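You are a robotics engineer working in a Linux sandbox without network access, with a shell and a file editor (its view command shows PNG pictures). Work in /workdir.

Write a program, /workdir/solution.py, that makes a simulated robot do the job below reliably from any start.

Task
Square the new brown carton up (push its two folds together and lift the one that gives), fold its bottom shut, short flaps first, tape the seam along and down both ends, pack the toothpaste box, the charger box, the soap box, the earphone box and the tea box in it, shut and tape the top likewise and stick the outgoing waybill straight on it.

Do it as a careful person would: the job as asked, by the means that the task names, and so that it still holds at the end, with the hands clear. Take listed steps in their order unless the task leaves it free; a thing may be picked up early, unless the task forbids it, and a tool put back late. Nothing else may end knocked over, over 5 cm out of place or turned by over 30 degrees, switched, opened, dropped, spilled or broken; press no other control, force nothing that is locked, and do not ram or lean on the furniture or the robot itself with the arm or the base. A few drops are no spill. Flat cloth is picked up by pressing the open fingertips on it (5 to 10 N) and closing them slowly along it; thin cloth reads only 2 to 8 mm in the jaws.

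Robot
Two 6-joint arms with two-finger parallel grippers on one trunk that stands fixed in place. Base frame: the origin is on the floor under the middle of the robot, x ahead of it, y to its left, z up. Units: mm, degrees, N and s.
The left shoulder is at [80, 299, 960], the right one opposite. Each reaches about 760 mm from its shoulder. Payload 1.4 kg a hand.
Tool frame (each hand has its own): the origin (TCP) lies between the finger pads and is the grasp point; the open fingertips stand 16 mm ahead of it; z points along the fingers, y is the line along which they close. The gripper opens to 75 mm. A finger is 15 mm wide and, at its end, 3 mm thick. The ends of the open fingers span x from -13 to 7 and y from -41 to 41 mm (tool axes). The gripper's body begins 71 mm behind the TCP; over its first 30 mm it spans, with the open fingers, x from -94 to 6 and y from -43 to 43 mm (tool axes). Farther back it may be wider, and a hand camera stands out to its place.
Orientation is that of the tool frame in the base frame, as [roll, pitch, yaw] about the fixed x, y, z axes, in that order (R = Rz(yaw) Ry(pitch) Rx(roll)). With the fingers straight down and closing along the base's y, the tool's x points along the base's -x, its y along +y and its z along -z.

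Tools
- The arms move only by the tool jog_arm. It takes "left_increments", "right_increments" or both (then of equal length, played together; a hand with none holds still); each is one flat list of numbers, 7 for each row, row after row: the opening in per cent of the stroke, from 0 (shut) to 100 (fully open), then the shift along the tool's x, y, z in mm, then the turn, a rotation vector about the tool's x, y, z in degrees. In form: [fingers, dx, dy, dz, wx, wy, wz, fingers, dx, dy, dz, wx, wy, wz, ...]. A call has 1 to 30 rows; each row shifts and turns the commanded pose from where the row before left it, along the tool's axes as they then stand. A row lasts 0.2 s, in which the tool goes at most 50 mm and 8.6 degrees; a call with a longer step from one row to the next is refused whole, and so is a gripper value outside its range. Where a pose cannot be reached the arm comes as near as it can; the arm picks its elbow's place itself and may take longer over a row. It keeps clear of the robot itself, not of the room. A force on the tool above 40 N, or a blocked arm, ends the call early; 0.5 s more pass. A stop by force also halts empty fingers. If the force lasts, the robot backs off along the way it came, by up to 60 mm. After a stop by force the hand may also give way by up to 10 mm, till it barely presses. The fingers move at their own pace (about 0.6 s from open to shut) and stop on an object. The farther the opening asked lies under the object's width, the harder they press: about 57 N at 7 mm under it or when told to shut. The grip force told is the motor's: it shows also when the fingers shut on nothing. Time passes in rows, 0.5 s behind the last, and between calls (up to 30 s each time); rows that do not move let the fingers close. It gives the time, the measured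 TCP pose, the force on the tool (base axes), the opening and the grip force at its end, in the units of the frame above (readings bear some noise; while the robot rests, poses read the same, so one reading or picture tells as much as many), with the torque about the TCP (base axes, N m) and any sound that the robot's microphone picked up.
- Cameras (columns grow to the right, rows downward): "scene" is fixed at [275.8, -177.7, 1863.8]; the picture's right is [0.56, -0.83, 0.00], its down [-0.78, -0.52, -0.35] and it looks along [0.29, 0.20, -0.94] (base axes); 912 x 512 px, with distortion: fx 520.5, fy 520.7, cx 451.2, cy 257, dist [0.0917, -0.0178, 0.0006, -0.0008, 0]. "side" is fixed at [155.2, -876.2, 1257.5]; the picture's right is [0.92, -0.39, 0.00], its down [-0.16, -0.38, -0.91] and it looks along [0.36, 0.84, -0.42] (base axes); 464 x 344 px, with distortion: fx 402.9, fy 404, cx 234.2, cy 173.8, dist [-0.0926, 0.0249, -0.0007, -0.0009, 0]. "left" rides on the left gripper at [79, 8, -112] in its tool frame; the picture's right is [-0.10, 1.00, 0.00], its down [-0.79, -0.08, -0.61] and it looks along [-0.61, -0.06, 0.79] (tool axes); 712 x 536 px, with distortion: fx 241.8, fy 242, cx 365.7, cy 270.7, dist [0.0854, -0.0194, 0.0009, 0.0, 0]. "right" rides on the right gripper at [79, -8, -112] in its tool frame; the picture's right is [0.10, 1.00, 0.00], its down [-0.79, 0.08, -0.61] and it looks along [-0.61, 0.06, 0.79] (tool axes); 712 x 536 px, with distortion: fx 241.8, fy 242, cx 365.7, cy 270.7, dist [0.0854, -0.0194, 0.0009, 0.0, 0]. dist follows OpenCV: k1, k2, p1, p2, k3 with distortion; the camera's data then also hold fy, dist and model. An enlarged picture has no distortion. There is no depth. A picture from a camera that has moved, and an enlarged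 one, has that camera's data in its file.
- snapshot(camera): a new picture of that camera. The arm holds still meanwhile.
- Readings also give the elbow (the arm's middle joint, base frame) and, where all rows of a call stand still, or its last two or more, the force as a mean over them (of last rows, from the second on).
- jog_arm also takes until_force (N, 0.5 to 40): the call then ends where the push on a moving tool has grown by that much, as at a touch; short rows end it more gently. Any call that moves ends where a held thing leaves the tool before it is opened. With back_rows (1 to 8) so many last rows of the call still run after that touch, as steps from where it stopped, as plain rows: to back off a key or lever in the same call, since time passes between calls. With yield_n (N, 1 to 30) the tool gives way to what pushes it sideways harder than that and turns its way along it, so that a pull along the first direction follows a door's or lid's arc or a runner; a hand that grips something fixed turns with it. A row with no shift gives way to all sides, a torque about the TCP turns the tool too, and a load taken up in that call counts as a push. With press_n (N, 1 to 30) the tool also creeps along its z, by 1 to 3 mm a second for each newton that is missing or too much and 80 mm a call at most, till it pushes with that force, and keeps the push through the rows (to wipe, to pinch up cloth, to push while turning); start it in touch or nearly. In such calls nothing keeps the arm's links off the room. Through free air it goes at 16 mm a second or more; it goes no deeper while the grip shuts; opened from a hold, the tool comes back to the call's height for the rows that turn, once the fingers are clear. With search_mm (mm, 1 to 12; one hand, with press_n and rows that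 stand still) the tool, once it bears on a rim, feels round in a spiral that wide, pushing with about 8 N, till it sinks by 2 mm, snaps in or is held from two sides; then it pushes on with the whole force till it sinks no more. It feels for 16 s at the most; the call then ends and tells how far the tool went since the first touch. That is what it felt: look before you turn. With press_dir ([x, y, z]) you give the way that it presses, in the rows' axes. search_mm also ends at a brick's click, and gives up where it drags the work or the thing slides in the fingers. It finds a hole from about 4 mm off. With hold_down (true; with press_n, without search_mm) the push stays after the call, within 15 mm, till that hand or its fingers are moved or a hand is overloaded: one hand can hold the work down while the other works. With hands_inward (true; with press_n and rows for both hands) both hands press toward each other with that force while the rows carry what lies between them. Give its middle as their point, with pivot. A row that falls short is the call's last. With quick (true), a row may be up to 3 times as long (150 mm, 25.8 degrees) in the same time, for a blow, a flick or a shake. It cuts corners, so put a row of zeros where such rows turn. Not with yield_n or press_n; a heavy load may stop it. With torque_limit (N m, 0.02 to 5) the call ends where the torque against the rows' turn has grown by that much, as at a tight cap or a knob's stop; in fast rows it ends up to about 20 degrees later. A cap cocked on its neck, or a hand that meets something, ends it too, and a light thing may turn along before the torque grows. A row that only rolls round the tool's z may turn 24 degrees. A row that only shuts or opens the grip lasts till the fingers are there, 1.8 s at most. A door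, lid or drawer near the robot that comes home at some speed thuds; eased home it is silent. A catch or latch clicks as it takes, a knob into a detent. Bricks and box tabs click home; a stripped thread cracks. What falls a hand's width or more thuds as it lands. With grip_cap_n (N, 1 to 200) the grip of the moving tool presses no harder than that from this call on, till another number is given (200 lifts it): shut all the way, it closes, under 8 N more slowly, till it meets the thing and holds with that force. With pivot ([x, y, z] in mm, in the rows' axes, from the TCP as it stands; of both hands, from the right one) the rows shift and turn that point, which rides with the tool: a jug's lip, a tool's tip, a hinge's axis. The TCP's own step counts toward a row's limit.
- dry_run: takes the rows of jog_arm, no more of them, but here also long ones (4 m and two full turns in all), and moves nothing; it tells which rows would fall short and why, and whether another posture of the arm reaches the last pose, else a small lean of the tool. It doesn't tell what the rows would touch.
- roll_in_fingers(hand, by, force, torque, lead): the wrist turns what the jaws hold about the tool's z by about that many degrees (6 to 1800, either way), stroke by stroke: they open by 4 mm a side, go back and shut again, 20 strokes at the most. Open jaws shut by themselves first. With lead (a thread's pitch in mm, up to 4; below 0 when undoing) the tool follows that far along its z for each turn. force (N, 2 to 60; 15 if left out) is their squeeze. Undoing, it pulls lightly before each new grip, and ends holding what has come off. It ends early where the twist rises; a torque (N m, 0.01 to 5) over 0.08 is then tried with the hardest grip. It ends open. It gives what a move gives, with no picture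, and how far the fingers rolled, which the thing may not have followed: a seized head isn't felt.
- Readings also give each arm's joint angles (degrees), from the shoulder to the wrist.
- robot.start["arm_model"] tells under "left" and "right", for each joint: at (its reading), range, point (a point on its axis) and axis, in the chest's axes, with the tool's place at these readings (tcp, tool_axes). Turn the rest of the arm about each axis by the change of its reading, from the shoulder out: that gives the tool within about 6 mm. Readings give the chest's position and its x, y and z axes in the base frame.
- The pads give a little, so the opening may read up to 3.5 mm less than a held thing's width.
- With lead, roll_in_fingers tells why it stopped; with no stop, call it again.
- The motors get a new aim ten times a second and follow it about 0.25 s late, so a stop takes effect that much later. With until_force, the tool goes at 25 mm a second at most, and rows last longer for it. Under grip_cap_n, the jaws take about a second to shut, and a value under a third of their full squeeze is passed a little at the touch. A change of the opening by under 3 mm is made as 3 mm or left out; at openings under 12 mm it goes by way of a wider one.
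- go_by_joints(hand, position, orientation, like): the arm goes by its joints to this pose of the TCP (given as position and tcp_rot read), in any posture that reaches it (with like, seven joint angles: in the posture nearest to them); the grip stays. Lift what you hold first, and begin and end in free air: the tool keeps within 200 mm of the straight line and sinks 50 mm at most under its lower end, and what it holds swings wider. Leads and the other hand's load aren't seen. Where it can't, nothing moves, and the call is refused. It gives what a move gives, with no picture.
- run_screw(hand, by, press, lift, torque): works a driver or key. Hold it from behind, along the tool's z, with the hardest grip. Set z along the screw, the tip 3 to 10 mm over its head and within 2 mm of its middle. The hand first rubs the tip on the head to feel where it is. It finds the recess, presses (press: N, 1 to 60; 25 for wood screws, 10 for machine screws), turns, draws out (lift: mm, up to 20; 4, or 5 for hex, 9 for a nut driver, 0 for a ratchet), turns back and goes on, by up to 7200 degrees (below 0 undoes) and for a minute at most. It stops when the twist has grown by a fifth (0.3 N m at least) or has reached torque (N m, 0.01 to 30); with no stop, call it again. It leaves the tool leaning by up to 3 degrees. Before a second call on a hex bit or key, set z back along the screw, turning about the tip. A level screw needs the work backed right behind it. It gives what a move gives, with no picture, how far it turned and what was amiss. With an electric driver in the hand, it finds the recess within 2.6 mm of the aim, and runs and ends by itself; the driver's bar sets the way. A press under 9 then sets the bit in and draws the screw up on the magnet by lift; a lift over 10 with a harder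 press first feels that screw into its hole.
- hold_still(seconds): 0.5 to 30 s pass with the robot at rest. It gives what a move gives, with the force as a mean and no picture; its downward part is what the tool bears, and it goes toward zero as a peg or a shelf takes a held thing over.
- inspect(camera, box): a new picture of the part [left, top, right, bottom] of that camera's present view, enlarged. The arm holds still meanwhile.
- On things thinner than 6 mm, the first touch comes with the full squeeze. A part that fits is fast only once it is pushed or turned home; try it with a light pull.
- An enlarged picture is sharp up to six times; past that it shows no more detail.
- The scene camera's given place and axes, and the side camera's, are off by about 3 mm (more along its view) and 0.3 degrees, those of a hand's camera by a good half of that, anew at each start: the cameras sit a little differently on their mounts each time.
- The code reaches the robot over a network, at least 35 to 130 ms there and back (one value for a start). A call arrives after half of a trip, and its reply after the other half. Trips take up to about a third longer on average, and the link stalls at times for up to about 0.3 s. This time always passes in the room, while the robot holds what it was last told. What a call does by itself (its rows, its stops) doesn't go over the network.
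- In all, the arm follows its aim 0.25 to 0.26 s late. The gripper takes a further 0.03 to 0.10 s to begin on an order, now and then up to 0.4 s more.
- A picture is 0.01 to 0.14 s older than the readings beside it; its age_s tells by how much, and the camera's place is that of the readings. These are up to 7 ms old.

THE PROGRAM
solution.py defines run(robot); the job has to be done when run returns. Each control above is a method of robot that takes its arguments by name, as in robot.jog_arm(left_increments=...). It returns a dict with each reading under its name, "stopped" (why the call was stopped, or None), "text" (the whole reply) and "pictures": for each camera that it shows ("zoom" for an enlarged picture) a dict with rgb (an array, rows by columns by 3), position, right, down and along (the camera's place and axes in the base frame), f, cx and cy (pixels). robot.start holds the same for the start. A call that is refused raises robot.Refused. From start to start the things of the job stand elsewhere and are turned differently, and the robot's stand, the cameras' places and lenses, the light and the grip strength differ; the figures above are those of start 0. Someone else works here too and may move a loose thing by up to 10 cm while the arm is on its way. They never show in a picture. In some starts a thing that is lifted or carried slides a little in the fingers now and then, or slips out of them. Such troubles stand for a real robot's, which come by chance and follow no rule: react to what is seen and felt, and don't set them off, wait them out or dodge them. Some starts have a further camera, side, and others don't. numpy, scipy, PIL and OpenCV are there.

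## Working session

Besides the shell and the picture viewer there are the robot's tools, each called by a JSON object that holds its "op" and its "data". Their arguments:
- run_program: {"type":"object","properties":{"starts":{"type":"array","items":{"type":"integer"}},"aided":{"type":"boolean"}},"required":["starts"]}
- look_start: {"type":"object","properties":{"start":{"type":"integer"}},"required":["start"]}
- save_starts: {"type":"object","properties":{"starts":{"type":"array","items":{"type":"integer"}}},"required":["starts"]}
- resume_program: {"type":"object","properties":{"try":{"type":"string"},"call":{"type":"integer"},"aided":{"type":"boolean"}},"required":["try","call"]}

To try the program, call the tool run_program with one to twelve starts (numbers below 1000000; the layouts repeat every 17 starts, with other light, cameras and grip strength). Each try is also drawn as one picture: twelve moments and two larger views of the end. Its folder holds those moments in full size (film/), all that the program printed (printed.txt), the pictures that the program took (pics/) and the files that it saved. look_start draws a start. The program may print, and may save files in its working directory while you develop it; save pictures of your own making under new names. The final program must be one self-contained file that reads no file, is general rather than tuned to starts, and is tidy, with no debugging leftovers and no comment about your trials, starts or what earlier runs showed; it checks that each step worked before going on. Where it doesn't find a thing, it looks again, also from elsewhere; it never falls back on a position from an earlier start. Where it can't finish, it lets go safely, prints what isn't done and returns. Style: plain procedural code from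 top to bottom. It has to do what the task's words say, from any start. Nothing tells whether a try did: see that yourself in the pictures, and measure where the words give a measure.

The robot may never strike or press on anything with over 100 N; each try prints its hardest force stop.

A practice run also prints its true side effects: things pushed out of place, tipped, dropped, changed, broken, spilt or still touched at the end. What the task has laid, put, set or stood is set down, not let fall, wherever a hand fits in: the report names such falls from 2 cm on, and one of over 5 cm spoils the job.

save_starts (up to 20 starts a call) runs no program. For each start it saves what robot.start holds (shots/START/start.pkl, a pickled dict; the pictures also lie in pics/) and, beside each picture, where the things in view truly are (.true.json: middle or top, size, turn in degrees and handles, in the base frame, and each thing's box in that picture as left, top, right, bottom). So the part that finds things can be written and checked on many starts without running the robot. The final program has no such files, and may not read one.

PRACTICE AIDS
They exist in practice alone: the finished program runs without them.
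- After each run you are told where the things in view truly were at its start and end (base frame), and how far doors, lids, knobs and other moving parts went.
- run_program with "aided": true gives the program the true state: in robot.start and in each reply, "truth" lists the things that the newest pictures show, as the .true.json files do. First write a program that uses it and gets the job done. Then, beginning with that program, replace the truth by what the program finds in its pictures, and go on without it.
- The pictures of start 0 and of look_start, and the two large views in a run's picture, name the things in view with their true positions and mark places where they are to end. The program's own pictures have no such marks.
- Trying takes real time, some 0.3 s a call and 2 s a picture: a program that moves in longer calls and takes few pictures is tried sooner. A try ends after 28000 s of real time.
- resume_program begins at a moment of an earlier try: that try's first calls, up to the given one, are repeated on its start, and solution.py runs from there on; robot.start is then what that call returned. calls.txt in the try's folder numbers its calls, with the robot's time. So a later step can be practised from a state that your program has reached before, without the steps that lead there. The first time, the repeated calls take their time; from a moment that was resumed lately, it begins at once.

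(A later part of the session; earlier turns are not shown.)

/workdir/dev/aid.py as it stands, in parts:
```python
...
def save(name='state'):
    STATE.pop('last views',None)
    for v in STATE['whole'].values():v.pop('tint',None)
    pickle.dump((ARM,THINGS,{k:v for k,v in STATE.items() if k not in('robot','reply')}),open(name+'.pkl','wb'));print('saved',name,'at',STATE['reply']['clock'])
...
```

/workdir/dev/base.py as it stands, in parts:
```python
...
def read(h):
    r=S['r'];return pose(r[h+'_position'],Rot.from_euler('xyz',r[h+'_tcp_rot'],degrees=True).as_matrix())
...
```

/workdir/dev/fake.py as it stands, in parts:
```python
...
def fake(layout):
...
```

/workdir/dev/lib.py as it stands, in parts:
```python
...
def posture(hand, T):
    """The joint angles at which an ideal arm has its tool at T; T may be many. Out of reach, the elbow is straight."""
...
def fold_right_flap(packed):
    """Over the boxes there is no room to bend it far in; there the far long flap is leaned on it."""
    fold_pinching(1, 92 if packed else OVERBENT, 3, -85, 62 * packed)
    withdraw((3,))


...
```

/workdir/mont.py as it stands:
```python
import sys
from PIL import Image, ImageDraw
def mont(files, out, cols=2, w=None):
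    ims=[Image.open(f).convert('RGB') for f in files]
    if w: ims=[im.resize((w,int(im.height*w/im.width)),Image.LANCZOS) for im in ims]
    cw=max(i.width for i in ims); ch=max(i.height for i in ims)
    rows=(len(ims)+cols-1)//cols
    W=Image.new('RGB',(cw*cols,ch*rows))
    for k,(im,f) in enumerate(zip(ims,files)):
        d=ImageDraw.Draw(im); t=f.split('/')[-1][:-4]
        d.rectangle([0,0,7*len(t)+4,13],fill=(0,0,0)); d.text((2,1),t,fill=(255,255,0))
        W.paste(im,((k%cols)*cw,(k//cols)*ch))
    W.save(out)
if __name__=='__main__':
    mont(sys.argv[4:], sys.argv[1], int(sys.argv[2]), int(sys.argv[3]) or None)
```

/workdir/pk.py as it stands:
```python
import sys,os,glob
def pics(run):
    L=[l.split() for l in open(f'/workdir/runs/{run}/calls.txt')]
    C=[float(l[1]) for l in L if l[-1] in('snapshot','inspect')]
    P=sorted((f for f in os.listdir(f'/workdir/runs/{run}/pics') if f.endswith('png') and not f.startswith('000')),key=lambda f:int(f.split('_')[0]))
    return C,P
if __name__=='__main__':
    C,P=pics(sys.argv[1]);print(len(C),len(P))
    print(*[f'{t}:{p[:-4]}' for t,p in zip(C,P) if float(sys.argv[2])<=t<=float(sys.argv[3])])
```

```bash
cd /workdir && sed -n 136,150p runs/113_start43/log.txt | cut -c1-190; echo; grep -n -A22 "^STEP 8" runs/113_start49/log.txt | cut -c1-150; grep -n -B3 -A3 CUT runs/113_start43/trace.txt | cut -c1-170 | head -14; python3 pk.py 113_start43 600 720
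```

```text
rest th 90.3 [394 -56 875] az 148 xz -0 Z [  0   0 100] fl [91 88 53 90] [-1 -1  1] [-2 -1  0] give 6 3
saved s8 at 579.7
STEP 8 tape the bottom
  near gun 0.6 [-5. -2.] 1
hold the gun 10 0
  near gun 0.5 [0. 0.] 0
  alike 0.92 562.0
  alike 0.89 478.0
  gap 22.0 [-1.1 -1.4 -0.6]
hold the seam 71 45
  outline 160 0.98
held th 90.1 [393 -58 875] az 148 xz 0 Z [  0   0 100] fl [91 90 90 90] [-12   7 -11] [-1 -2  3] give 115 24
saved gun at 611.0
  roll [-141.    6.  -52.] 0
  roll [-125.    6.  -51.] 0

129:STEP 8 tape the bottom
130-  near gun 0.57 [-2.  4.] 1
131-hold the gun 36 0
132-  near gun 0.54 [1. 2.] -1
133-  alike 0.9 618.0
134-  alike 0.91 535.0
135-  gap 21.9 [-2.1  0.5 -1.3]
136-hold the seam 71 45
137-  outline 160 1.0
138-held th 88.7 [418 -37 875] az 145 xz 0 Z [  0   0 100] fl [90 90 90 90] [ -9  12 -11] [ 0 -1  1] give 117 15
139-saved gun at 579.8
140-  roll [-141.    4.  -52.] 0
141-  roll [-123.    6.  -51.] 0
142-  roll [-120.    5.  -50.] 0  rip
143-  roll [-120.    5.  -34.] 0  rip
144-  roll [-121.    6.  -14.] 0
145-  roll [-122.    4.    1.] 0  rip
146-  roll [-115.    4.    9.] 0
147-  roll [-107.    6.   13.] 0
148-  roll [-101.    4.   17.] 2
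149-  roll [-96.   9.  11.] 3  rip
150-  roll [-93.   7.  10.] 4
151-  roll [-80.   5.  10.] 8  rip
310-682.2 follow<lay_tape<tape_seam l at [369  25 996] off [-3  0  3] give 7 F [ 0  0 -2] gap 0.0
311-684.7 travel<park<tape_seam l at [204 298 994] off [ 1 -2  0] give 7 F [ 4 -2  3] gap 0.0
312-695.4 travel<put<tape_seam r at [ 462 -456  955] off [ 98   0 130] give 163 F [-3 -3 35] gap 22.0
313:696.2 settle<put<tape_seam r at [ 470 -452  956] off [0 0 0] give 0 F [ 0 -1 20] gap 22.0 CUT
314-697.0 follow<back_off<recover r at [ 467 -459  970] off [-3 -7 14] give 11 F [-4 -2  0] gap 22.0
315-698.4 follow<back_off<recover r at [ 445 -456  985] off [-4 -3  1] give 30 F [ 2 -1 -5] gap 22.0
316-699.6 follow<back_off<recover r at [ 441 -457 1003] off [-8 -4 -6] give 38 F [ 0 -1 -7] gap 22.0
317-700.4 travel<park<recover l at [204 298 994] off [ 1 -2  0] give 7 F [ 0 -1  0] gap 0.0
318-703.4 travel<put<recover r at [ 431 -463  954] off [ 71  -6 123] give 133 F [-9 -6 28] gap 22.0
319:704.4 settle<put<recover r at [ 427 -467  948] off [0 0 0] give 0 F [ 0  0 -2] gap 22.0 CUT
320-705.2 follow<back_off<recover r at [ 425 -464  937] off [ -2   3 -11] give 36 F [ 0  0 -4] gap 22.0
321-706.6 follow<back_off<recover r at [ 407 -461  971] off [ 1  5 -4] give 36 F [ 2 -1 -7] gap 22.0
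322-707.7 follow<back_off<recover r at [ 407 -461  996] off [ 1  5 -5] give 36 F [ 1 -1 -8] gap 22.0
204 204
607.6:520_zoom 611.1:522_scene 611.2:523_side 637.0:542_scene 637.1:543_side 658.5:555_scene 658.5:556_side 671.1:569_scene 671.2:570_side 682.2:577_scene 682.3:578_side
```

```bash
cd /workdir && grep -n -A8 "saved gun" runs/113_start43/log.txt | head -3 >/dev/null; awk '$1>610 && $1<626' runs/113_start43/trace.txt | cut -c1-200; awk '$1>579 && $1<592' runs/113_start49/trace.txt | cut -c1-200; python3 mont.py view/m.png 2 900 runs/113_start43/pics/{542_scene,543_side,577_scene}.png runs/113_start43/film/$(ls runs/113_start43/film | tail -1); ls runs/113_start43/film
```

```text
611.0 follow<hold_seam<tape_seam l at [336 -31 924] off [-12   7 -11] give 115 F [ 0  0 21] gap 52.6
617.7 travel<lay_tape<tape_seam r at [ 515 -154  874] off [-7  2 -6] give 33 F [-6  1 -4] gap 22.0
618.5 settle<lay_tape<tape_seam r at [ 521 -155  881] off [-1  1  1] give 29 F [-6  0 -6] gap 22.0
619.3 settle<lay_tape<tape_seam r at [ 525 -156  883] off [4 0 3] give 35 F [ 2  0 -5] gap 22.0
620.0 settle<lay_tape<tape_seam r at [ 521 -157  880] off [ 0 -1  0] give 32 F [ 6  0 -4] gap 22.0
621.4 follow<roll<lay_tape r at [ 501 -144  878] off [ 0 -1 -2] give 38 F [ 6  0 -4] gap 22.0 | l at [336 -31 923] off [-12   7 -12] give 114 F [-1  0 21] gap 52.6
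622.4 follow<roll<lay_tape r at [ 487 -135  879] off [-1 -1 -1] give 32 F [ 9 -1 -4] gap 22.0 | l at [337 -31 924] off [-11   7 -11] give 111 F [-3  2 20] gap 52.6
623.4 follow<roll<lay_tape r at [ 485 -133  880] off [-2  0  0] give 35 F [ 9 -4 -4] gap 22.0 | l at [338 -32 926] off [-10   6  -9] give 104 F [-3  2 21] gap 52.6
624.6 follow<roll<lay_tape r at [ 485 -132  896] off [ 0  0 -2] give 41 F [ 4 -4 -7] gap 22.0 | l at [338 -32 925] off [-10   6 -10] give 104 F [-4  4 21] gap 52.6
625.7 follow<roll<lay_tape r at [ 485 -133  913] off [ 0 -1 -3] give 41 F [ 3 -4 -7] gap 22.0 | l at [338 -32 925] off [-10   7 -10] give 106 F [-4  4 20] gap 52.6
579.8 follow<hold_seam<tape_seam l at [367  -3 924] off [ -9  12 -11] give 117 F [-1  1 22] gap 52.5
585.8 travel<lay_tape<tape_seam r at [ 538 -138  877] off [-6  2 -3] give 33 F [-9  0 -4] gap 21.9
586.6 settle<lay_tape<tape_seam r at [ 540 -138  879] off [-4  2 -1] give 31 F [-4  0 -5] gap 21.9
587.5 settle<lay_tape<tape_seam r at [ 542 -140  880] off [-2  1  0] give 33 F [-4  1 -4] gap 21.9
588.3 settle<lay_tape<tape_seam r at [ 546 -141  882] off [2 0 2] give 37 F [ 3  1 -3] gap 21.9
589.1 settle<lay_tape<tape_seam r at [ 546 -142  880] off [ 2 -1  0] give 34 F [ 5  0 -4] gap 21.9
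590.6 follow<roll<lay_tape r at [ 525 -126  878] off [ 1  1 -2] give 41 F [ 4 -1 -2] gap 21.9 | l at [366  -3 924] off [ -9  12 -11] give 117 F [-1  1 21] gap 52.5
591.6 follow<roll<lay_tape r at [ 509 -117  879] off [-2  0 -1] give 35 F [ 9 -2 -4] gap 21.9 | l at [367  -3 924] off [ -8  12 -11] give 112 F [-2  2 20] gap 52.5
00_0s.png
01_174s.png
02_381s.png
03_428s.png
04_485s.png
05_491s.png
06_537s.png
07_556s.png
08_589s.png
09_658s.png
10_719s.png
11_755s.png
```

View /workdir/view/m.png

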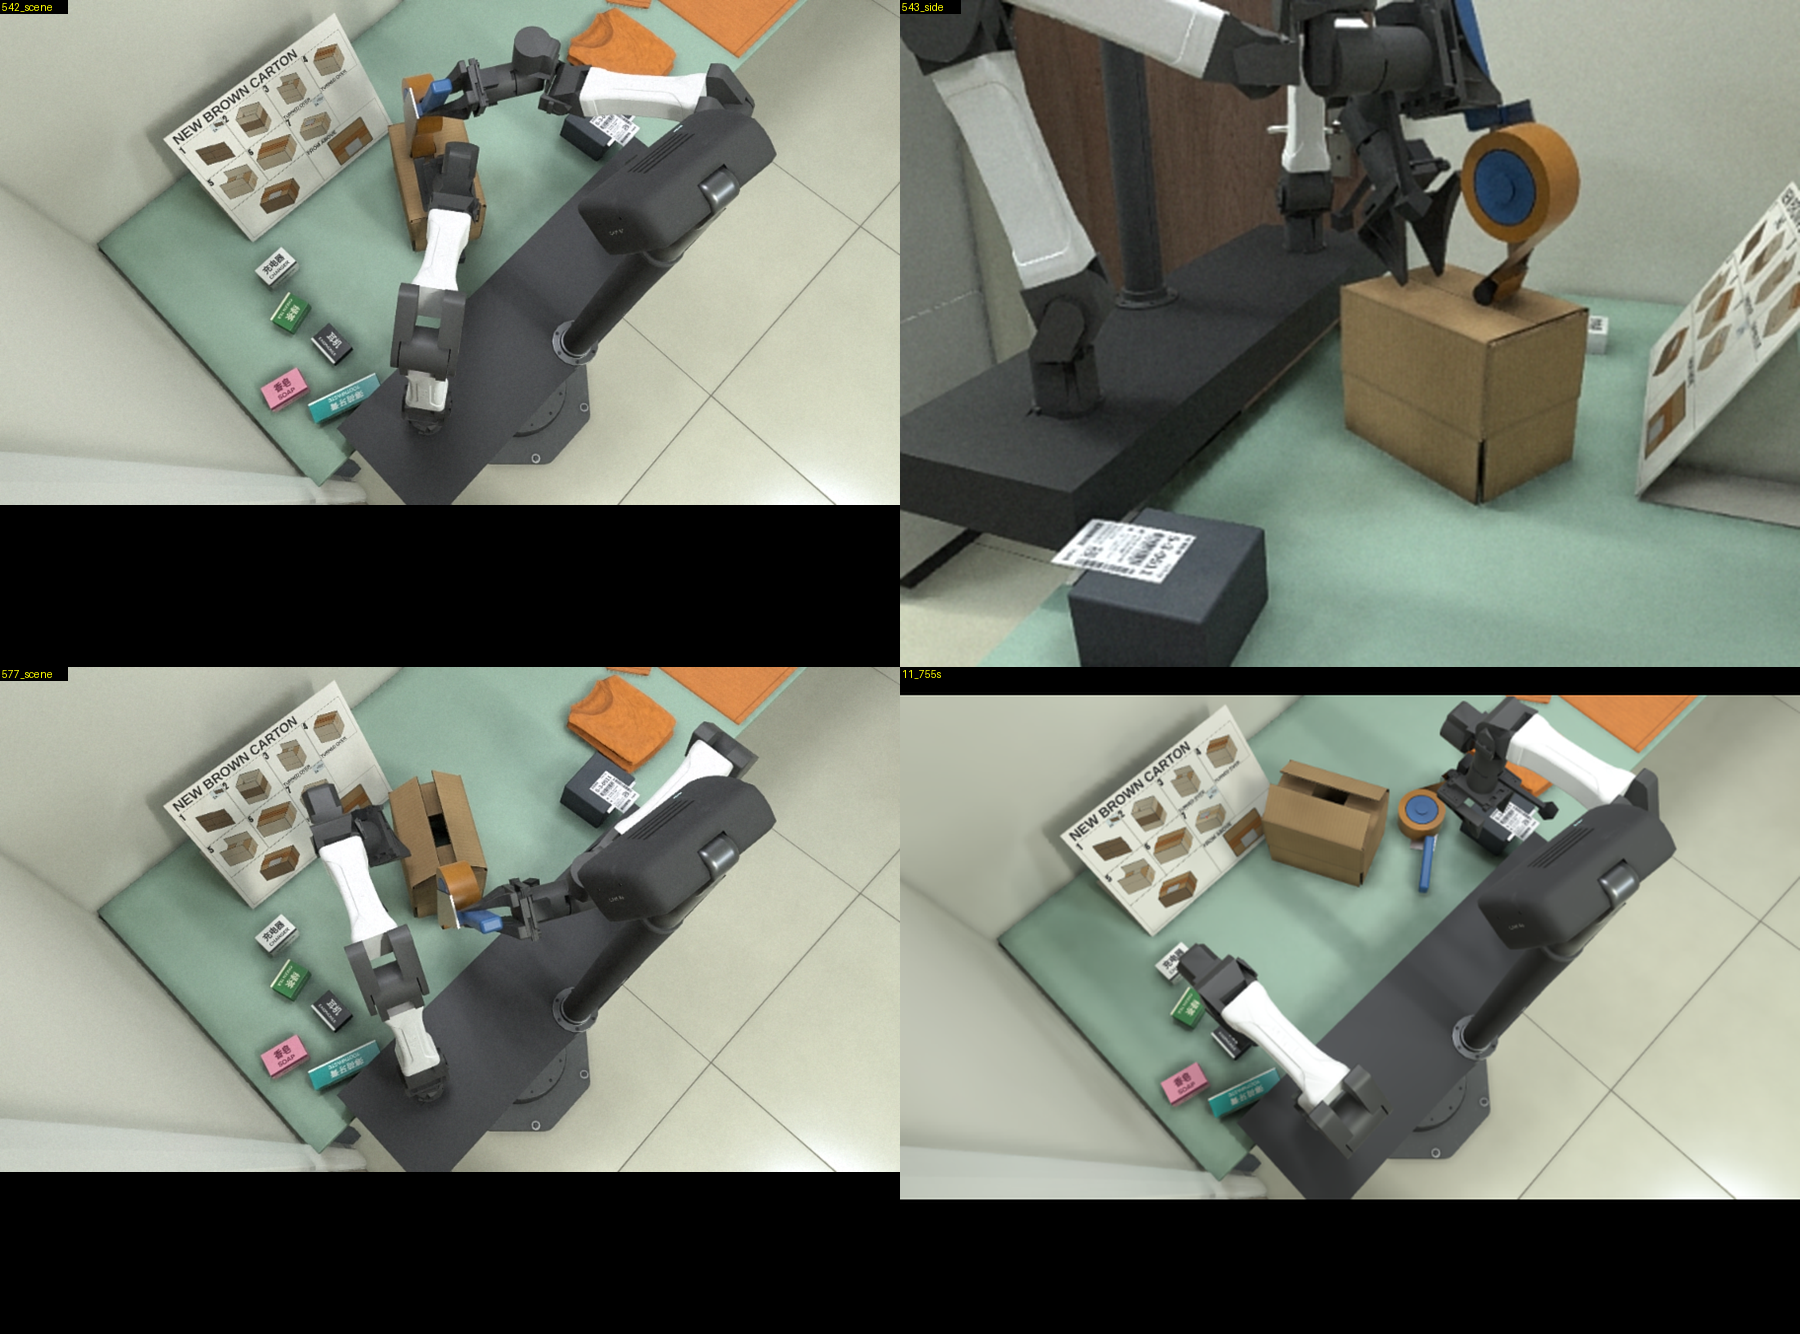

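```bash
cd /workdir && python3 - <<'E'
import glob,re
for f in sorted(glob.glob('runs/11[13]_start*/log.txt')):
    L=open(f).read().split('\n')
    for i,l in enumerate(L):
        if l.startswith('held'):
            R=[x for x in L[i+1:i+12] if x.startswith('  roll')]
            found=[x for x in L[:i] if x.startswith('  found')][-1]
            first=next((k for k,x in enumerate(R) if 'rip' in x),None)
            print(f[5:16],re.sub(r' +',' ',found[8:31]),'|',re.sub(r' +',' ',l[5:].split('give')[0].replace('xz','').split('Z [')[0]),l.split('fl')[1].split(']')[0],first,*[re.sub(r'[ .]+',' ',x[7:].split(']')[0]) for x in R[1:5]])
E
```

```text
111_start34 [419. -52.] 143.1 89.5  | th 87.4 [424 -47 875] az 144 0   [91 90 90 89 2 [-120 4 -48  [-117 4 -49  [-116 7 -35  [-117 6 -16 
111_start34 [423. -39.] 142.0 90.5  | th 92.4 [431 -35 802] az 142 -0   [91 90 90 90 2 [-124 6 -49  [-120 5 -50  [-120 4 -33  [-121 5 -16 
111_start38 [391. -62.] 141.7 89.5  | th 88.2 [399 -63 875] az 142 0   [91 90 90 90 1 [-126 6 -48  [-124 6 -50  [-124 6 -36  [-125 7 -17 
113_start42 [390. -60.] 145.4 89.8  | th 89.5 [394 -57 875] az 145 0   [92 91 90 90 2 [-122 7 -50  [-120 6 -50  [-120 5 -33  [-121 5 -17 
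113_start42 [413. -46.] 143.2 90.1  | th 90.2 [418 -42 801] az 143 0   [90 90 90 90 2 [-124 6 -48  [-121 6 -49  [-121 4 -34  [-122 5 -14 
113_start42 [413. -46.] 143.3 90.8  | th 90.3 [418 -42 801] az 143 -0   [90 90 90 90 2 [-125 6 -49  [-122 5 -49  [-122 6 -35  [-123 5 -15 
113_start42 [414. -46.] 143.1 90.9  | th 90.3 [418 -43 801] az 144 0   [90 90 90 90 2 [-125 5 -49  [-121 4 -49  [-122 4 -34  [-123 4 -16 
113_start42 [415. -47.] 143.4 90.8  | th 90.3 [419 -43 801] az 144 0   [90 90 90 90 2 [-124 6 -48  [-121 5 -50  [-121 5 -33  [-122 6 -14 
113_start43 [386. -63.] 147.2 90.1  | th 90.1 [393 -58 875] az 148 0   [91 90 90 90 None [-125 6 -51  [-121 6 -50  [-121 5 -34  [-122 5 -17 
113_start44 [396. -59.] 145.2 89.6  | th 88.3 [398 -56 875] az 146 0   [92 91 90 89 3 [-124 7 -48  [-121 5 -49  [-121 5 -35  [-122 5 -16 
113_start45 [397. -49.] 143.3 89.4  | th 87.9 [401 -53 875] az 143 0   [92 91 90 90 2 [-126 5 -50  [-124 5 -51  [-123 6 -35  [-124 6 -16 
113_start45 [406. -42.] 141.6 90.1  | th 90.9 [412 -47 802] az 141 0   [90 90 90 90 2 [-127 3 -47  [-124 3 -48  [-124 7 -33  [-125 8 -16 
113_start46 [392. -62.] 144.4 90.6  | th 91.4 [395 -60 875] az 144 0   [90 90 90 90 2 [-128 4 -48  [-124 4 -48  [-125 7 -36  [-125 6 -15 
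113_start47 [393. -61.] 144.0 90.0  | th 88.8 [392 -64 875] az 144 -0   [91 90 90 90 2 [-126 5 -47  [-123 5 -47  [-123 5 -37  [-124 5 -19 
113_start47 [401. -28.] 140.6 90.0  | th 90.7 [404 -32 802] az 140 -0   [90 90 90 90 2 [-128 4 -48  [-125 3 -48  [-125 5 -35  [-126 7 -16 
113_start48 [382. -66.] 146.6 90.0  | th 90.1 [379 -66 875] az 147 -0   [91 91 90 89 2 [-129 4 -49  [-127 4 -48  [-128 7 -35  [-129 7 -15 
113_start48 [398. -36.] 144.9 89.8  | th 89.8 [397 -36 802] az 145 -0   [90 90 90 90 2 [-132 6 -47  [-129 5 -48  [-129 5 -35  [-131 5 -15 
113_start49 [412. -41.] 144.7 89.6  | th 88.7 [418 -37 875] az 145 0   [90 90 90 90 2 [-123 6 -51  [-120 5 -50  [-120 5 -34  [-121 6 -14 
113_start49 [409. -41.] 144.3 90.4  | th 91.1 [415 -37 801] az 144 -0   [91 90 90 90 2 [-125 7 -47  [-121 5 -48  [-122 4 -34  [-123 5 -18 
113_start50 [479. -88.] 146.4 88.9  | th 87.4 [476 -84 875] az 147 0   [90 90 90 90 None
113_start50 [463. -9.] 126.5 87.4  | th 87.4 [460 -2 875] az 127 0   [90 90 90 90 3 [-124 7 -52  [-121 7 -53  [-120 9 -38  [-121 8 -15 
113_start57 [391. -59.] 143.7 90.0  | th 89.6 [395 -60 875] az 144 0   [90 90 90 90 2 [-125 6 -49  [-122 6 -49  [-121 5 -34  [-122 4 -16 
```

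```bash
cd /workdir && python3 pk.py 113_start43 579 612; python3 pk.py 113_start49 545 610; python3 - <<'E'
from PIL import Image
import sys
sys.path.insert(0,'/workdir')
from pk import pics
ims=[]
for run,t in (('113_start43',637.1),('113_start49',None),('113_start42',None),('113_start48',None)):
    C,P=pics(run)
    import re
    tg=float(re.findall(r'saved gun at ([\d.]+)',open(f'/workdir/runs/{run}/log.txt').read())[0])
    c=[p for t,p in zip(C,P) if t>tg+5 and 'side' in p]
    print(run,c[:1])
    if c:ims.append(Image.open(f'/workdir/runs/{run}/pics/{c[0]}').resize((928,688),Image.BICUBIC))
W=Image.new('RGB',(1856,1376))
for i,im in enumerate(ims):W.paste(im,(928*(i%2),688*(i//2)))
W.save('/workdir/view/m.png')
E
```

```text
204 204
579.8:494_zoom 580.3:495_scene 580.4:496_side 583.2:499_right 588.5:502_right 588.6:503_scene 594.0:509_right 597.8:513_right 607.6:520_zoom 611.1:522_scene 611.2:523_side
441 441
546.6:454_zoom 546.9:455_scene 547.0:456_side 550.0:459_right 555.5:462_right 555.7:463_scene 562.2:470_right 567.0:475_right 576.3:481_zoom 579.9:483_scene 580.0:484_side 606.9:504_scene 607.0:505_side
113_start43 ['543_side.png']
113_start49 ['505_side.png']
113_start42 ['468_side.png']
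113_start48 ['502_side.png']
```

View /workdir/view/m.png

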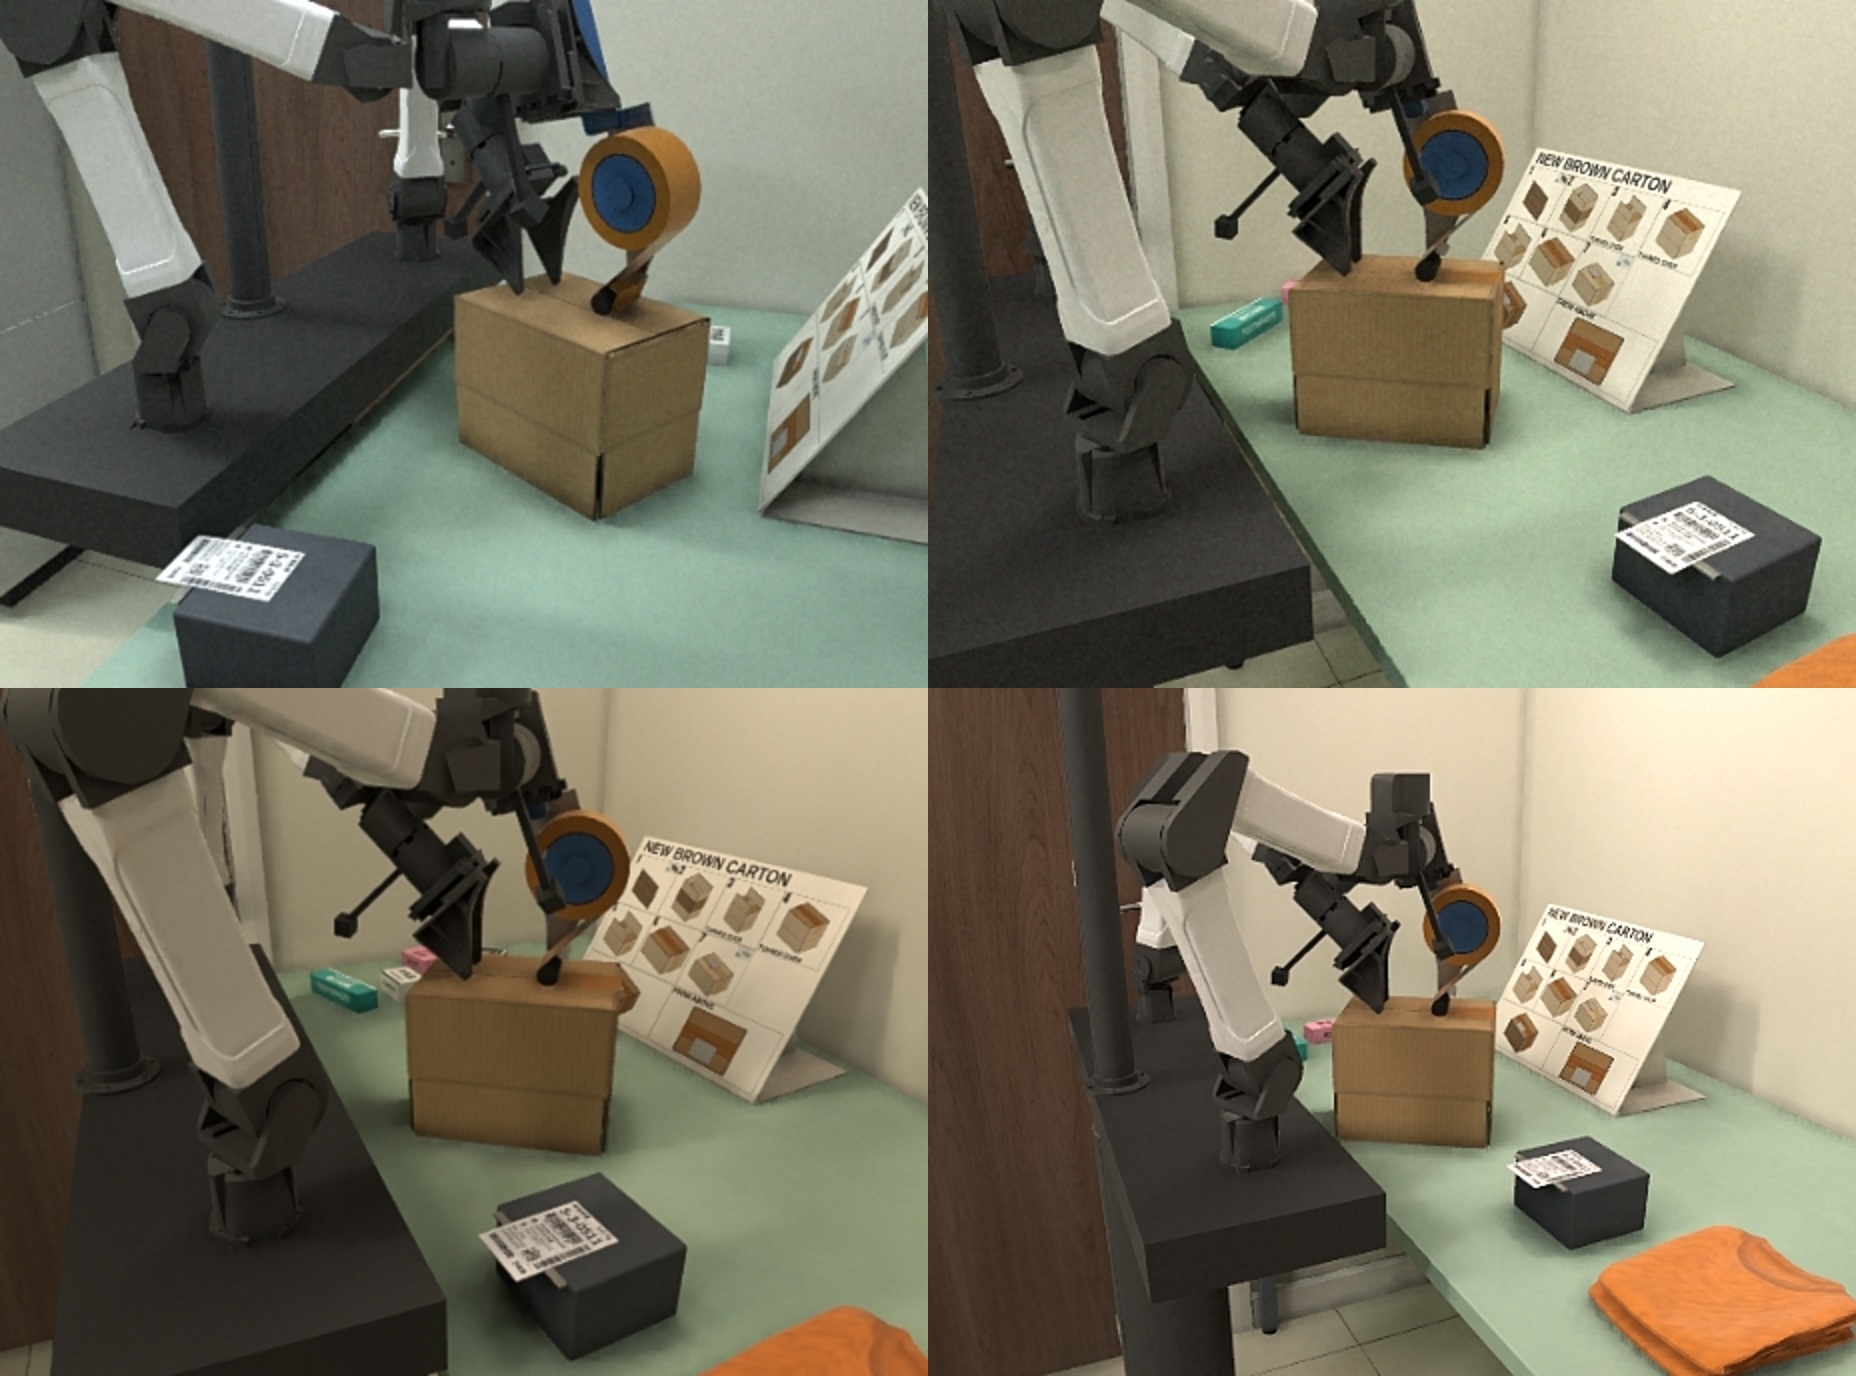

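```bash
cd /workdir && sed -n 183,213p runs/113_start44/log.txt | cut -c1-170 | sed 's/  */ /g'; echo; sed -n 66,121p runs/113_start50/log.txt | cut -c1-150| sed 's/  */ /g'
```

```text
cut th 88.4 [402 -57 875] az 148 xz 0 Z [ 0 0 100] fl [92 90 90 90] [-1 0 3] [-1 2 -7] give 8 41
 found [400. -60.] 147.4 88.6 [90. 90. 90. 90. 0. 0. 0. 0.] 1.0
taped th 88.4 [402 -57 875] az 148 xz 0 Z [ 0 0 100] fl [92 90 90 90] [-2 -1 1] [0 0 0] give 4 6
saved s9 at 688.0
STEP 9 lay the carton on its side
press on the carton 29 43
press on the carton 29 43
 outline 160 1.0
dragged th 88.4 [404 -47 875] az 140 xz -0 Z [ 0 0 100] fl [92 90 90 90] [-11 -9 4] [1 3 5] give 58 63
dragged th 88.4 [414 -30 875] az 123 xz 0 Z [ 0 0 100] fl [92 90 90 90] [-6 -4 3] [1 4 5] give 52 62
dragged th 88.4 [424 -13 875] az 106 xz -0 Z [ 0 0 100] fl [92 90 90 90] [-2 1 2] [1 3 5] give 48 60
dragged th 88.4 [434 -1 875] az 94 xz -0 Z [ 0 0 100] fl [92 90 90 90] [-3 1 2] [ 4 -1 6] give 47 59
 found [430. -4.] 93.1 88.6 [90. 90. 90. 90. 0. 0. 0. 0.] 1.0
rest th 88.4 [434 0 876] az 93 xz 0 Z [ 0 0 100] fl [92 90 90 90] [-1 2 0] [-1 2 0] give 5 6
take the carton by its ends 21 4
take the carton by its ends 20 0
 outline 160 1.0
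near th 88.4 [434 0 876] az 93 xz 0 Z [ 0 0 100] fl [92 90 90 90] [-2 0 -1] [3 0 1] give 2 4
squeezed th 88.5 [435 0 876] az 94 xz -0 Z [ 0 0 100] fl [92 90 90 90] [-3 1 0] [ 3 -2 -2] give 26 20
rolled th 88.5 [438 -1 891] az 93 xz 3 Z [19 -2 98] fl [92 90 90 90] [2 2 3] [ 4 -2 -6] give 30 21
rolled th 88.5 [436 1 900] az 94 xz -3 Z [42 6 91] fl [91 90 90 90] [-2 2 -4] [ 2 -3 -2] give 31 21
rolled th 88.4 [412 -2 871] az 93 xz -2 Z [98 6 18] fl [91 90 90 90] [ 0 3 -2] [-2 -3 0] give 28 18
rolled th 88.5 [401 -5 863] az 95 xz -6 Z [ 98 8 -18] fl [90 90 90 90] [-3 2 -6] [ 3 -3 3] give 27 17
rolled th 88.4 [401 -4 852] az 94 xz -3 Z [ 92 5 -40] fl [90 90 90 90] [3 2 1] [ 0 -3 3] give 26 18
rolled th 88.5 [406 -3 844] az 93 xz -0 Z [ 84 4 -53] fl [90 90 90 90] [ 7 1 16] [ 0 -4 12] give 23 24
 found [336. -6.] 98.2 88.2 [90. 90. 90. 90. 0. 0. 0. 0.] 1.0
rest th 88.4 [340 -3 829] az 99 xz -0 Z [99 15 0] fl [90 90 90 90] [ 1 0 -1] [ 0 -1 -1] give 5 6
saved s10 at 754.7
STEP 10 stand it on its bottom
pinch the flap -3 (-15, -1, 0)
again: no room to pinch the flap

flap 0 36 th 90.3 [401 -62 877] az 142 xz -0 Z [ 0 0 100] fl [49 16 0 1] [ -6 5 -15] [-4 2 -4] give 41 60
flap 0 36 th 90.2 [401 -62 876] az 142 xz -0 Z [ 0 0 100] fl [49 16 0 1] [ 3 -3 -3] [-4 3 -4] give 34 58
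flap 0 49 th 90.6 [402 -62 876] az 142 xz -0 Z [ 0 0 100] fl [54 13 0 1] [0 0 2] [-2 2 -4] give 22 51
flap 0 62 th 90.8 [402 -62 876] az 142 xz -0 Z [ 0 0 100] fl [69 11 0 1] [0 0 0] [-2 2 -3] give 14 44
flap 0 75 th 90.8 [402 -61 876] az 142 xz -0 Z [ 0 0 100] fl [82 8 0 1] [-1 1 0] [ 0 0 -3] give 21 37
flap 0 88 th 90.7 [402 -61 876] az 142 xz -0 Z [ 0 0 100] fl [98 7 0 1] [-3 2 -4] [ 0 -1 -3] give 26 32
flap 0 101 th 90.8 [402 -61 876] az 142 xz 0 Z [ 0 0 100] fl [114 6 0 1] [-6 6 -5] [ 2 -2 -3] give 29 30
flap 0 101 th 90.8 [402 -61 876] az 142 xz 0 Z [ 0 0 100] fl [117 6 0 1] [-6 7 -9] [ 2 -2 -3] give 20 30
flap 0 114 th 90.8 [402 -61 876] az 142 xz 0 Z [ 0 0 100] fl [126 6 0 1] [-5 6 -5] [ 2 -3 -3] give 23 30
flap 0 127 th 90.8 [402 -61 876] az 142 xz 0 Z [ 0 0 100] fl [134 6 0 1] [-6 5 1] [ 3 -3 -3] give 21 31
flap 0 140 th 90.7 [402 -61 876] az 142 xz 0 Z [ 0 0 100] fl [147 6 0 1] [-6 4 0] [ 3 -3 -3] give 21 33
flap 0 146 th 89.1 [403 -63 877] az 143 xz 0 Z [ 0 0 100] fl [150 6 0 1] [-2 1 1] [ 4 -5 -2] give 22 32
 found [403. -67.] 143.0 89.9 [90. 0. 0. 0. 0. 0. 0. 0.] 0.89
rest th 89.2 [402 -62 876] az 143 xz -0 Z [ 0 0 100] fl [91 5 0 1] [-2 0 -1] [-1 1 1] give 4 5
saved s6 at 376.0
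STEP 6 fold the right bottom flap
fold a flap 14 (np.int64(66), np.int64(0))
 apart [11, 28, 21]
 outline 160 0.99
pinched 2.8 th 88.5 [401 -63 876] az 144 xz -0 Z [ 0 0 100] fl [91 5 0 1] [ 1 -1 0] [-1 1 1] give 4 6
braced th 88.5 [401 -63 876] az 144 xz -0 Z [ 0 0 100] fl [91 5 0 1] [ 0 -1 -1] [-1 1 1] give 49 6
flap 1 36 th 87.4 [395 -64 876] az 142 xz -0 Z [ 0 0 100] fl [91 54 0 0] [-1 -3 0] [-16 -3 -16] give 23 34
flap 1 49 th 87.4 [395 -64 876] az 142 xz -0 Z [ 0 0 100] fl [91 58 0 0] [ 0 -2 -1] [-9 -5 -8] give 27 27
flap 1 62 th 87.4 [396 -64 876] az 142 xz -0 Z [ 0 0 100] fl [91 66 0 0] [ 0 -1 -1] [-5 -6 -3] give 34 23
flap 1 75 th 87.4 [399 -61 876] az 143 xz -0 Z [ 0 0 100] fl [91 70 0 0] [ 1 0 -1] [ 1 -5 5] give 41 23
flap 1 88 th 87.5 [401 -60 876] az 143 xz 0 Z [ 0 0 100] fl [91 90 0 1] [ 2 1 -1] [ 3 -3 1] give 49 15
flap 1 101 th 87.4 [403 -59 876] az 144 xz -0 Z [ 0 0 100] fl [ 91 110 0 1] [ 1 2 -2] [ 7 -2 -3] give 56 14
flap 1 114 th 87.4 [406 -57 876] az 145 xz -0 Z [ 0 0 100] fl [ 91 121 0 0] [ 2 3 -2] [12 -2 0] give 63 19
flap 1 114 th 89.8 [406 -62 876] az 145 xz -0 Z [ 0 0 100] fl [ 91 122 0 0] [ 0 1 -2] [ 7 0 -4] give 63 14
flap 1 127 th 89.9 [406 -62 876] az 145 xz -1 Z [ 0 0 100] fl [ 91 127 0 0] [ 0 1 -2] [9 2 4] give 70 19
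cut short: 8 stopped in row 2 (left hand): the arm was blocked; the commanded pose is now the measured one
again: stopped in row 2 (left hand): the arm was blocked; the commanded pose is now the measured one
 found [457. -99.] 144.8 90.7 [90. 0. 0. 0. 0. 0. 0. 0.] 0.97
rest th 90.4 [454 -93 876] az 145 xz 0 Z [ 1 0 100] fl [91 75 0 0] [ 0 2 -1] [ 1 -2 -2] give 3 6
fold a flap 16 (np.int64(35), np.int64(4))
 apart [14, 28, 14]
 outline 160 1.0
pinched 2.4 th 89.7 [453 -93 876] az 146 xz -0 Z [ 0 0 100] fl [91 75 0 0] [1 0 1] [1 0 0] give 8 12
braced th 89.7 [453 -93 876] az 146 xz -0 Z [ 0 0 100] fl [91 75 0 1] [ 1 1 -1] [1 0 0] give 38 11
flap 1 36 th 88.8 [455 -94 876] az 146 xz -0 Z [ 0 0 100] fl [91 75 0 1] [ 3 -1 0] [-44 12 -18] give 11 10
flap 1 49 th 88.7 [455 -94 876] az 146 xz -0 Z [ 0 1 100] fl [91 75 0 1] [ 3 -1 0] [ -9 5 -18] give 15 7
flap 1 62 th 88.7 [455 -94 876] az 146 xz -0 Z [ 0 1 100] fl [91 75 0 1] [ 3 -1 0] [ 4 -5 -4] give 23 5
flap 1 75 th 88.7 [454 -94 876] az 146 xz -0 Z [ 0 0 100] fl [91 77 0 1] [ 2 -1 -1] [13 -9 1] give 32 9
flap 1 75 th 88.7 [454 -94 877] az 146 xz -0 Z [ 0 0 100] fl [91 78 0 1] [ 2 0 -1] [11 -7 0] give 32 14
flap 1 75 th 87.6 [453 -93 877] az 146 xz -1 Z [ 0 1 100] fl [91 81 0 1] [ 1 0 -1] [ 6 -3 -2] give 32 16
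flap 1 88 th 87.5 [452 -93 877] az 145 xz -1 Z [ -1 1 100] fl [91 96 0 1] [-1 0 -1] [ 7 -4 -1] give 41 9
flap 1 101 th 87.5 [452 -92 877] az 146 xz -1 Z [ -1 1 100] fl [ 91 100 0 1] [-1 0 -1] [ 8 -5 6] give 49 11
flap 1 101 th 87.4 [453 -92 877] az 146 xz -1 Z [ -1 1 100] fl [ 91 105 0 1] [-1 0 -1] [ 7 -3 3] give 49 14
flap 1 114 th 87.4 [454 -91 877] az 146 xz -1 Z [ -1 1 100] fl [ 91 119 0 1] [ 0 2 -2] [10 -5 3] give 57 17
flap 1 114 th 87.4 [454 -91 877] az 146 xz -1 Z [ -1 1 100] fl [ 91 121 0 1] [ 0 1 -1] [ 9 -2 2] give 57 20
flap 1 127 th 87.5 [454 -91 877] az 147 xz -1 Z [ -1 1 100] fl [ 91 130 0 1] [-1 2 -1] [ 9 -3 5] give 64 19
flap 1 127 th 87.7 [454 -90 877] az 147 xz -1 Z [ -1 0 100] fl [ 91 133 0 1] [-1 2 -2] [ 8 -2 1] give 63 20
cut short: 8 stopped in row 1 (left hand): the arm was blocked; the commanded pose is now the measured one
again: stopped in row 1 (left hand): the arm was blocked; the commanded pose is now the measured one
cut short: 5 ['left hand out of reach, approached as far as the arm can: row 13 (row 13: joint 4 at its end (1 is at the shoulder); short by 3.0 mm an
 found [ 468. -105.] 145.4 90.2 [90. 0. 0. 0. 0. 0. 0. 0.] 0.99
```

```bash
cd /workdir && grep -n -B4 -A4 CUT runs/113_start50/trace.txt | cut -c1-190 | sed 's/  */ /g' | head -12; grep -n -B4 -A3 CUT runs/113_start47/trace.txt | cut -c1-190 | sed 's/  */ /g' | head -9; sed -n 352,373p runs/113_start47/log.txt | cut -c1-150| sed 's/  */ /g'; cat > t26.py <<'E'
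import sys; sys.path.insert(0,'/workdir/dev')
from fake import *
def load(run,k):
    r=fake(int(run.split('start')[1])%17)
    a,t,s=pickle.load(open(f'/workdir/runs/{run}/s{k}.pkl','rb'))
    THINGS.clear();THINGS.update(t);STATE.update({k:v for k,v in s.items()})
    return r
if __name__=='__main__':
    r=load('113_start50',6)
    lib.report=lambda tag:print(tag,*[(h[0],ARM[h]['q'].round(),(posture(h,ARM[h]['sent'])-ARM[h]['q']).round()) for h in HANDS])
    fold_right_flap(False)
E
python3 t26.py 2>&1 | sed 's/array//g;s/  */ /g' | tail -14
```

```text
162-403.9 follow<push_flap<fold_pinching r at [457 -94 911] off [ 7 -2 -3] give 14 F [-5 -2 3] gap 0.0 | l at [396 38 978] off [ 1 2 -2] give 56 F [1 0 5] gap 2.8
163-404.8 follow<push_flap<fold_pinching r at [464 -96 903] off [12 -2 0] give 19 F [-2 0 6] gap 0.0 | l at [396 40 978] off [ 2 3 -2] give 63 F [3 0 5] gap 2.8
164-405.7 follow<push_flap<fold_pinching r at [459 -94 899] off [ 7 0 -4] give 14 F [1 0 4] gap 0.0 | l at [394 37 978] off [ 0 1 -2] give 63 F [3 0 6] gap 2.8
165-406.8 follow<push_flap<fold_pinching r at [465 -95 896] off [9 2 4] give 19 F [-4 1 4] gap 0.0 | l at [394 37 978] off [ 0 1 -2] give 70 F [ 6 -3 7] gap 2.8
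166:408.4 follow<push_flap<fold_pinching r at [466 -96 887] off [0 0 0] give 0 F [-1 0 2] gap 0.0 | l at [398 36 984] off [0 0 0] give 0 F [ 1 0 -1] gap 2.8 CUT
167-409.1 follow<back_off<recover l at [397 36 983] off [ 0 0 -1] give 0 F [1 0 0] gap 2.8
168-410.7 fingers<back_off<recover l at [397 37 982] off [-1 1 -2] give 2 F [ 0 0 -1] gap 21.7
169-412.0 follow<back_off<recover l at [368 56 990] off [-3 1 -5] give 2 F [ 3 -2 -1] gap 21.7
170-413.2 follow<back_off<recover l at [ 368 57 1014] off [-3 1 -6] give 12 F [ 1 1 -3] gap 21.7
--
199-458.2 follow<push_flap<fold_pinching r at [ 518 -130 904] off [10 -5 3] give 17 F [0 1 4] gap 0.0 | l at [445 6 975] off [ 0 2 -2] give 57 F [ 3 -1 4] gap 2.4
200-459.1 follow<push_flap<fold_pinching r at [ 517 -127 903] off [ 9 -2 2] give 20 F [6 0 5] gap 0.0 | l at [444 5 976] off [ 0 1 -1] give 57 F [ 3 -2 5] gap 2.4
641-1376.0 follow<push_flap<fold_pinching l at [356 -7 811] off [ 5 -5 5] give 76 F [ 4 -3 5] gap 0.0 | r at [ 498 -106 895] off [ 2 -1 -1] give 28 F [-2 0 6] gap 2.6
642-1377.0 follow<push_flap<fold_pinching l at [356 -6 811] off [ 5 -5 5] give 81 F [ 5 -5 6] gap 0.0 | r at [ 497 -106 895] off [ 1 -1 -1] give 28 F [1 0 5] gap 2.6
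643-1377.9 follow<push_flap<fold_pinching l at [356 -6 810] off [ 5 -5 4] give 86 F [ 3 -2 6] gap 0.0 | r at [ 497 -106 895] off [ 1 -1 -1] give 27 F [2 1 6] gap 2.6
644-1378.8 follow<push_flap<fold_pinching l at [356 -7 810] off [ 5 -5 4] give 91 F [ 6 -4 6] gap 0.0 | r at [ 497 -106 895] off [ 1 -1 -1] give 27 F [2 1 5] gap 2.6
645:1380.2 follow<push_flap<fold_pinching l at [370 -18 820] off [0 0 0] give 0 F [1 0 0] gap 0.0 | r at [ 496 -103 896] off [0 0 0] give 0 F [0 0 0] gap 2.6 CUT
646-1381.0 follow<back_off<recover l at [368 -16 818] off [-2 2 -2] give 2 F [ 0 -1 -1] gap 0.0
647-1382.4 follow<back_off<recover l at [349 0 848] off [-5 5 0] give 1 F [ 4 -4 -1] gap 0.0
648-1383.6 follow<back_off<recover l at [344 6 863] off [-10 11 -10] give 23 F [-1 1 -4] gap 0.0
flap 0 36 th 91.1 [408 -50 803] az 140 xz -0 Z [ 0 0 100] fl [42 18 1 0] [ -2 2 -10] [-2 4 -3] give 40 62
flap 0 49 th 91.1 [408 -50 802] az 140 xz -0 Z [ 0 0 100] fl [51 15 1 0] [-6 5 -6] [-2 3 -3] give 32 55
flap 0 62 th 91.1 [408 -50 802] az 140 xz -0 Z [ 0 0 100] fl [64 12 1 0] [-8 6 -3] [-1 2 -2] give 24 49
flap 0 75 th 91.1 [408 -50 802] az 140 xz 0 Z [ 0 0 100] fl [85 9 1 0] [-8 6 -5] [ 0 -1 -2] give 14 42
flap 0 75 th 91.1 [408 -50 802] az 140 xz 0 Z [ 0 0 100] fl [87 9 1 0] [-6 4 -6] [ 0 0 -2] give 15 42
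flap 0 88 th 91.1 [408 -50 802] az 140 xz 0 Z [ 0 0 100] fl [96 8 1 0] [-4 2 -2] [ 1 -1 -2] give 13 37
flap 0 101 th 91.1 [408 -49 802] az 140 xz 0 Z [ 0 0 100] fl [107 8 1 0] [ 1 -3 -1] [ 2 -2 -2] give 21 34
flap 0 114 th 91.1 [408 -49 802] az 140 xz 0 Z [ 0 0 100] fl [119 8 1 0] [1 0 0] [ 3 -3 -2] give 30 32
flap 0 127 th 91.1 [408 -49 803] az 140 xz -0 Z [ 0 0 100] fl [136 8 1 0] [-1 2 -3] [ 3 -3 -1] give 33 32
flap 0 140 th 91.1 [408 -49 803] az 140 xz 0 Z [ 0 0 100] fl [139 7 1 0] [ 5 -4 3] [ 3 -3 -1] give 40 33
flap 0 146 th 91.1 [408 -49 803] az 140 xz 0 Z [ 0 0 100] fl [139 8 1 0] [ 6 -4 10] [ 3 -3 -1] give 45 33
flap 0 146 th 91.1 [408 -49 803] az 140 xz -0 Z [ 0 0 100] fl [139 8 1 0] [ 6 -6 9] [ 3 -3 -1] give 52 31
flap 0 146 th 91.1 [408 -49 803] az 140 xz 0 Z [ 0 0 100] fl [139 8 1 0] [ 5 -5 8] [ 3 -3 -1] give 58 30
flap 0 146 th 91.1 [408 -49 803] az 139 xz -0 Z [ 0 0 100] fl [139 8 1 0] [ 5 -4 7] [ 2 -2 -1] give 64 29
flap 0 146 th 91.1 [408 -49 803] az 139 xz -0 Z [ 0 0 100] fl [139 9 1 0] [ 5 -6 6] [ 2 -2 -1] give 70 29
flap 0 146 th 91.1 [408 -49 803] az 139 xz -0 Z [ 0 0 100] fl [139 9 1 0] [ 5 -5 5] [ 2 -1 -1] give 76 28
flap 0 146 th 91.1 [408 -48 803] az 139 xz 0 Z [ 0 0 100] fl [139 9 1 0] [ 5 -5 5] [ 1 -1 -1] give 81 28
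flap 0 146 th 91.1 [408 -48 803] az 139 xz -0 Z [ 0 0 100] fl [139 9 1 0] [ 5 -5 4] [ 1 -1 -1] give 86 27
flap 0 146 th 91.1 [408 -48 803] az 139 xz -0 Z [ 0 0 100] fl [139 9 1 0] [ 5 -5 4] [ 1 -1 -1] give 91 27
cut short: 29 stopped in row 1 (left hand): the arm was blocked; the commanded pose is now the measured one
again: stopped in row 1 (left hand): the arm was blocked; the commanded pose is now the measured one
cut short: 12 ['left hand out of reach, approached as far as the arm can: row 17 (row 17: joint 4 at its end (1 is at the shoulder); short by 15.0 mm 
pinched 2.6 ('l', ([ 39., -10., 141., -21., 92., 1.]), ([ 0., 1., 1., -1., 1., 0.])) ('r', ([ 17., 36., 57., 76., 73., -108.]), ([ 0., 1., -1., -1., -0., -0.]))
braced ('l', ([ 39., -10., 141., -21., 92., 1.]), ([0., 2., 2., 6., 0., 0.])) ('r', ([ 17., 36., 57., 76., 73., -108.]), ([ 0., 1., -1., -1., -0., -0.]))
flap 1 36 ('l', ([ 39., -10., 141., -21., 92., 1.]), ([0., 2., 1., 1., 0., 0.])) ('r', ([ 23., 29., 67., 73., 72., -102.]), ([ 2., 1., 2., 5., -6., 1.]))
flap 1 49 ('l', ([ 39., -10., 141., -21., 92., 1.]), ([0., 2., 1., 2., 0., 0.])) ('r', ([ 24., 27., 72., 70., 72., -100.]), ([ 2., 1., 2., 5., -5., 1.]))
flap 1 62 ('l', ([ 39., -10., 141., -21., 92., 1.]), ([0., 2., 2., 3., 0., 0.])) ('r', ([ 25., 29., 71., 71., 72., -100.]), ([ 1., 3., 1., 5., -3., 1.]))
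flap 1 75 ('l', ([ 39., -10., 141., -21., 92., 1.]), ([0., 2., 2., 4., 0., 0.])) ('r', ([ 26., 32., 70., 73., 72., -99.]), ([ 1., 3., 1., 3., -1., 1.]))
flap 1 88 ('l', ([ 39., -10., 141., -21., 92., 1.]), ([0., 2., 2., 6., 0., 0.])) ('r', ([ 26., 32., 73., 70., 72., -99.]), ([0., 2., 2., 1., 0., 1.]))
flap 1 101 ('l', ([ 39., -10., 141., -21., 92., 1.]), ([0., 2., 2., 7., 0., 0.])) ('r', ([ 26., 35., 69., 73., 72., -99.]), ([-0., 3., 1., 0., 2., 0.]))
flap 1 114 ('l', ([ 39., -10., 141., -21., 92., 1.]), ([0., 2., 3., 8., 0., 0.])) ('r', ([ 25., 36., 71., 71., 72., -99.]), ([-1., 3., 2., -2., 4., -0.]))
flap 1 127 ('l', ([ 39., -10., 141., -21., 92., 1.]), ([0., 2., 3., 9., 0., 0.])) ('r', ([ 25., 36., 72., 69., 72., -100.]), ([-2., 3., 1., -3., 5., -1.]))
flap 1 140 ('l', ([ 39., -10., 141., -21., 92., 1.]), ([ 0., 2., 3., 10., 0., 0.])) ('r', ([ 24., 41., 66., 74., 72., -100.]), ([-2., 2., -0., -3., 6., -1.]))
flap 1 146 ('l', ([ 39., -10., 141., -21., 92., 1.]), ([ 0., 2., 3., 10., 0., 0.])) ('r', ([ 24., 42., 66., 73., 72., -101.]), ([-2., 2., -0., -5., 7., -1.]))
rest ('l', ([ 0., -19., 113., 85., 90., 0.]), ([-0., 1., -1., 1., -0., -0.])) ('r', ([ 0., -19., 113., 85., 90., 0.]), ([-0., -1., 1., 1., 0., 0.]))
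```

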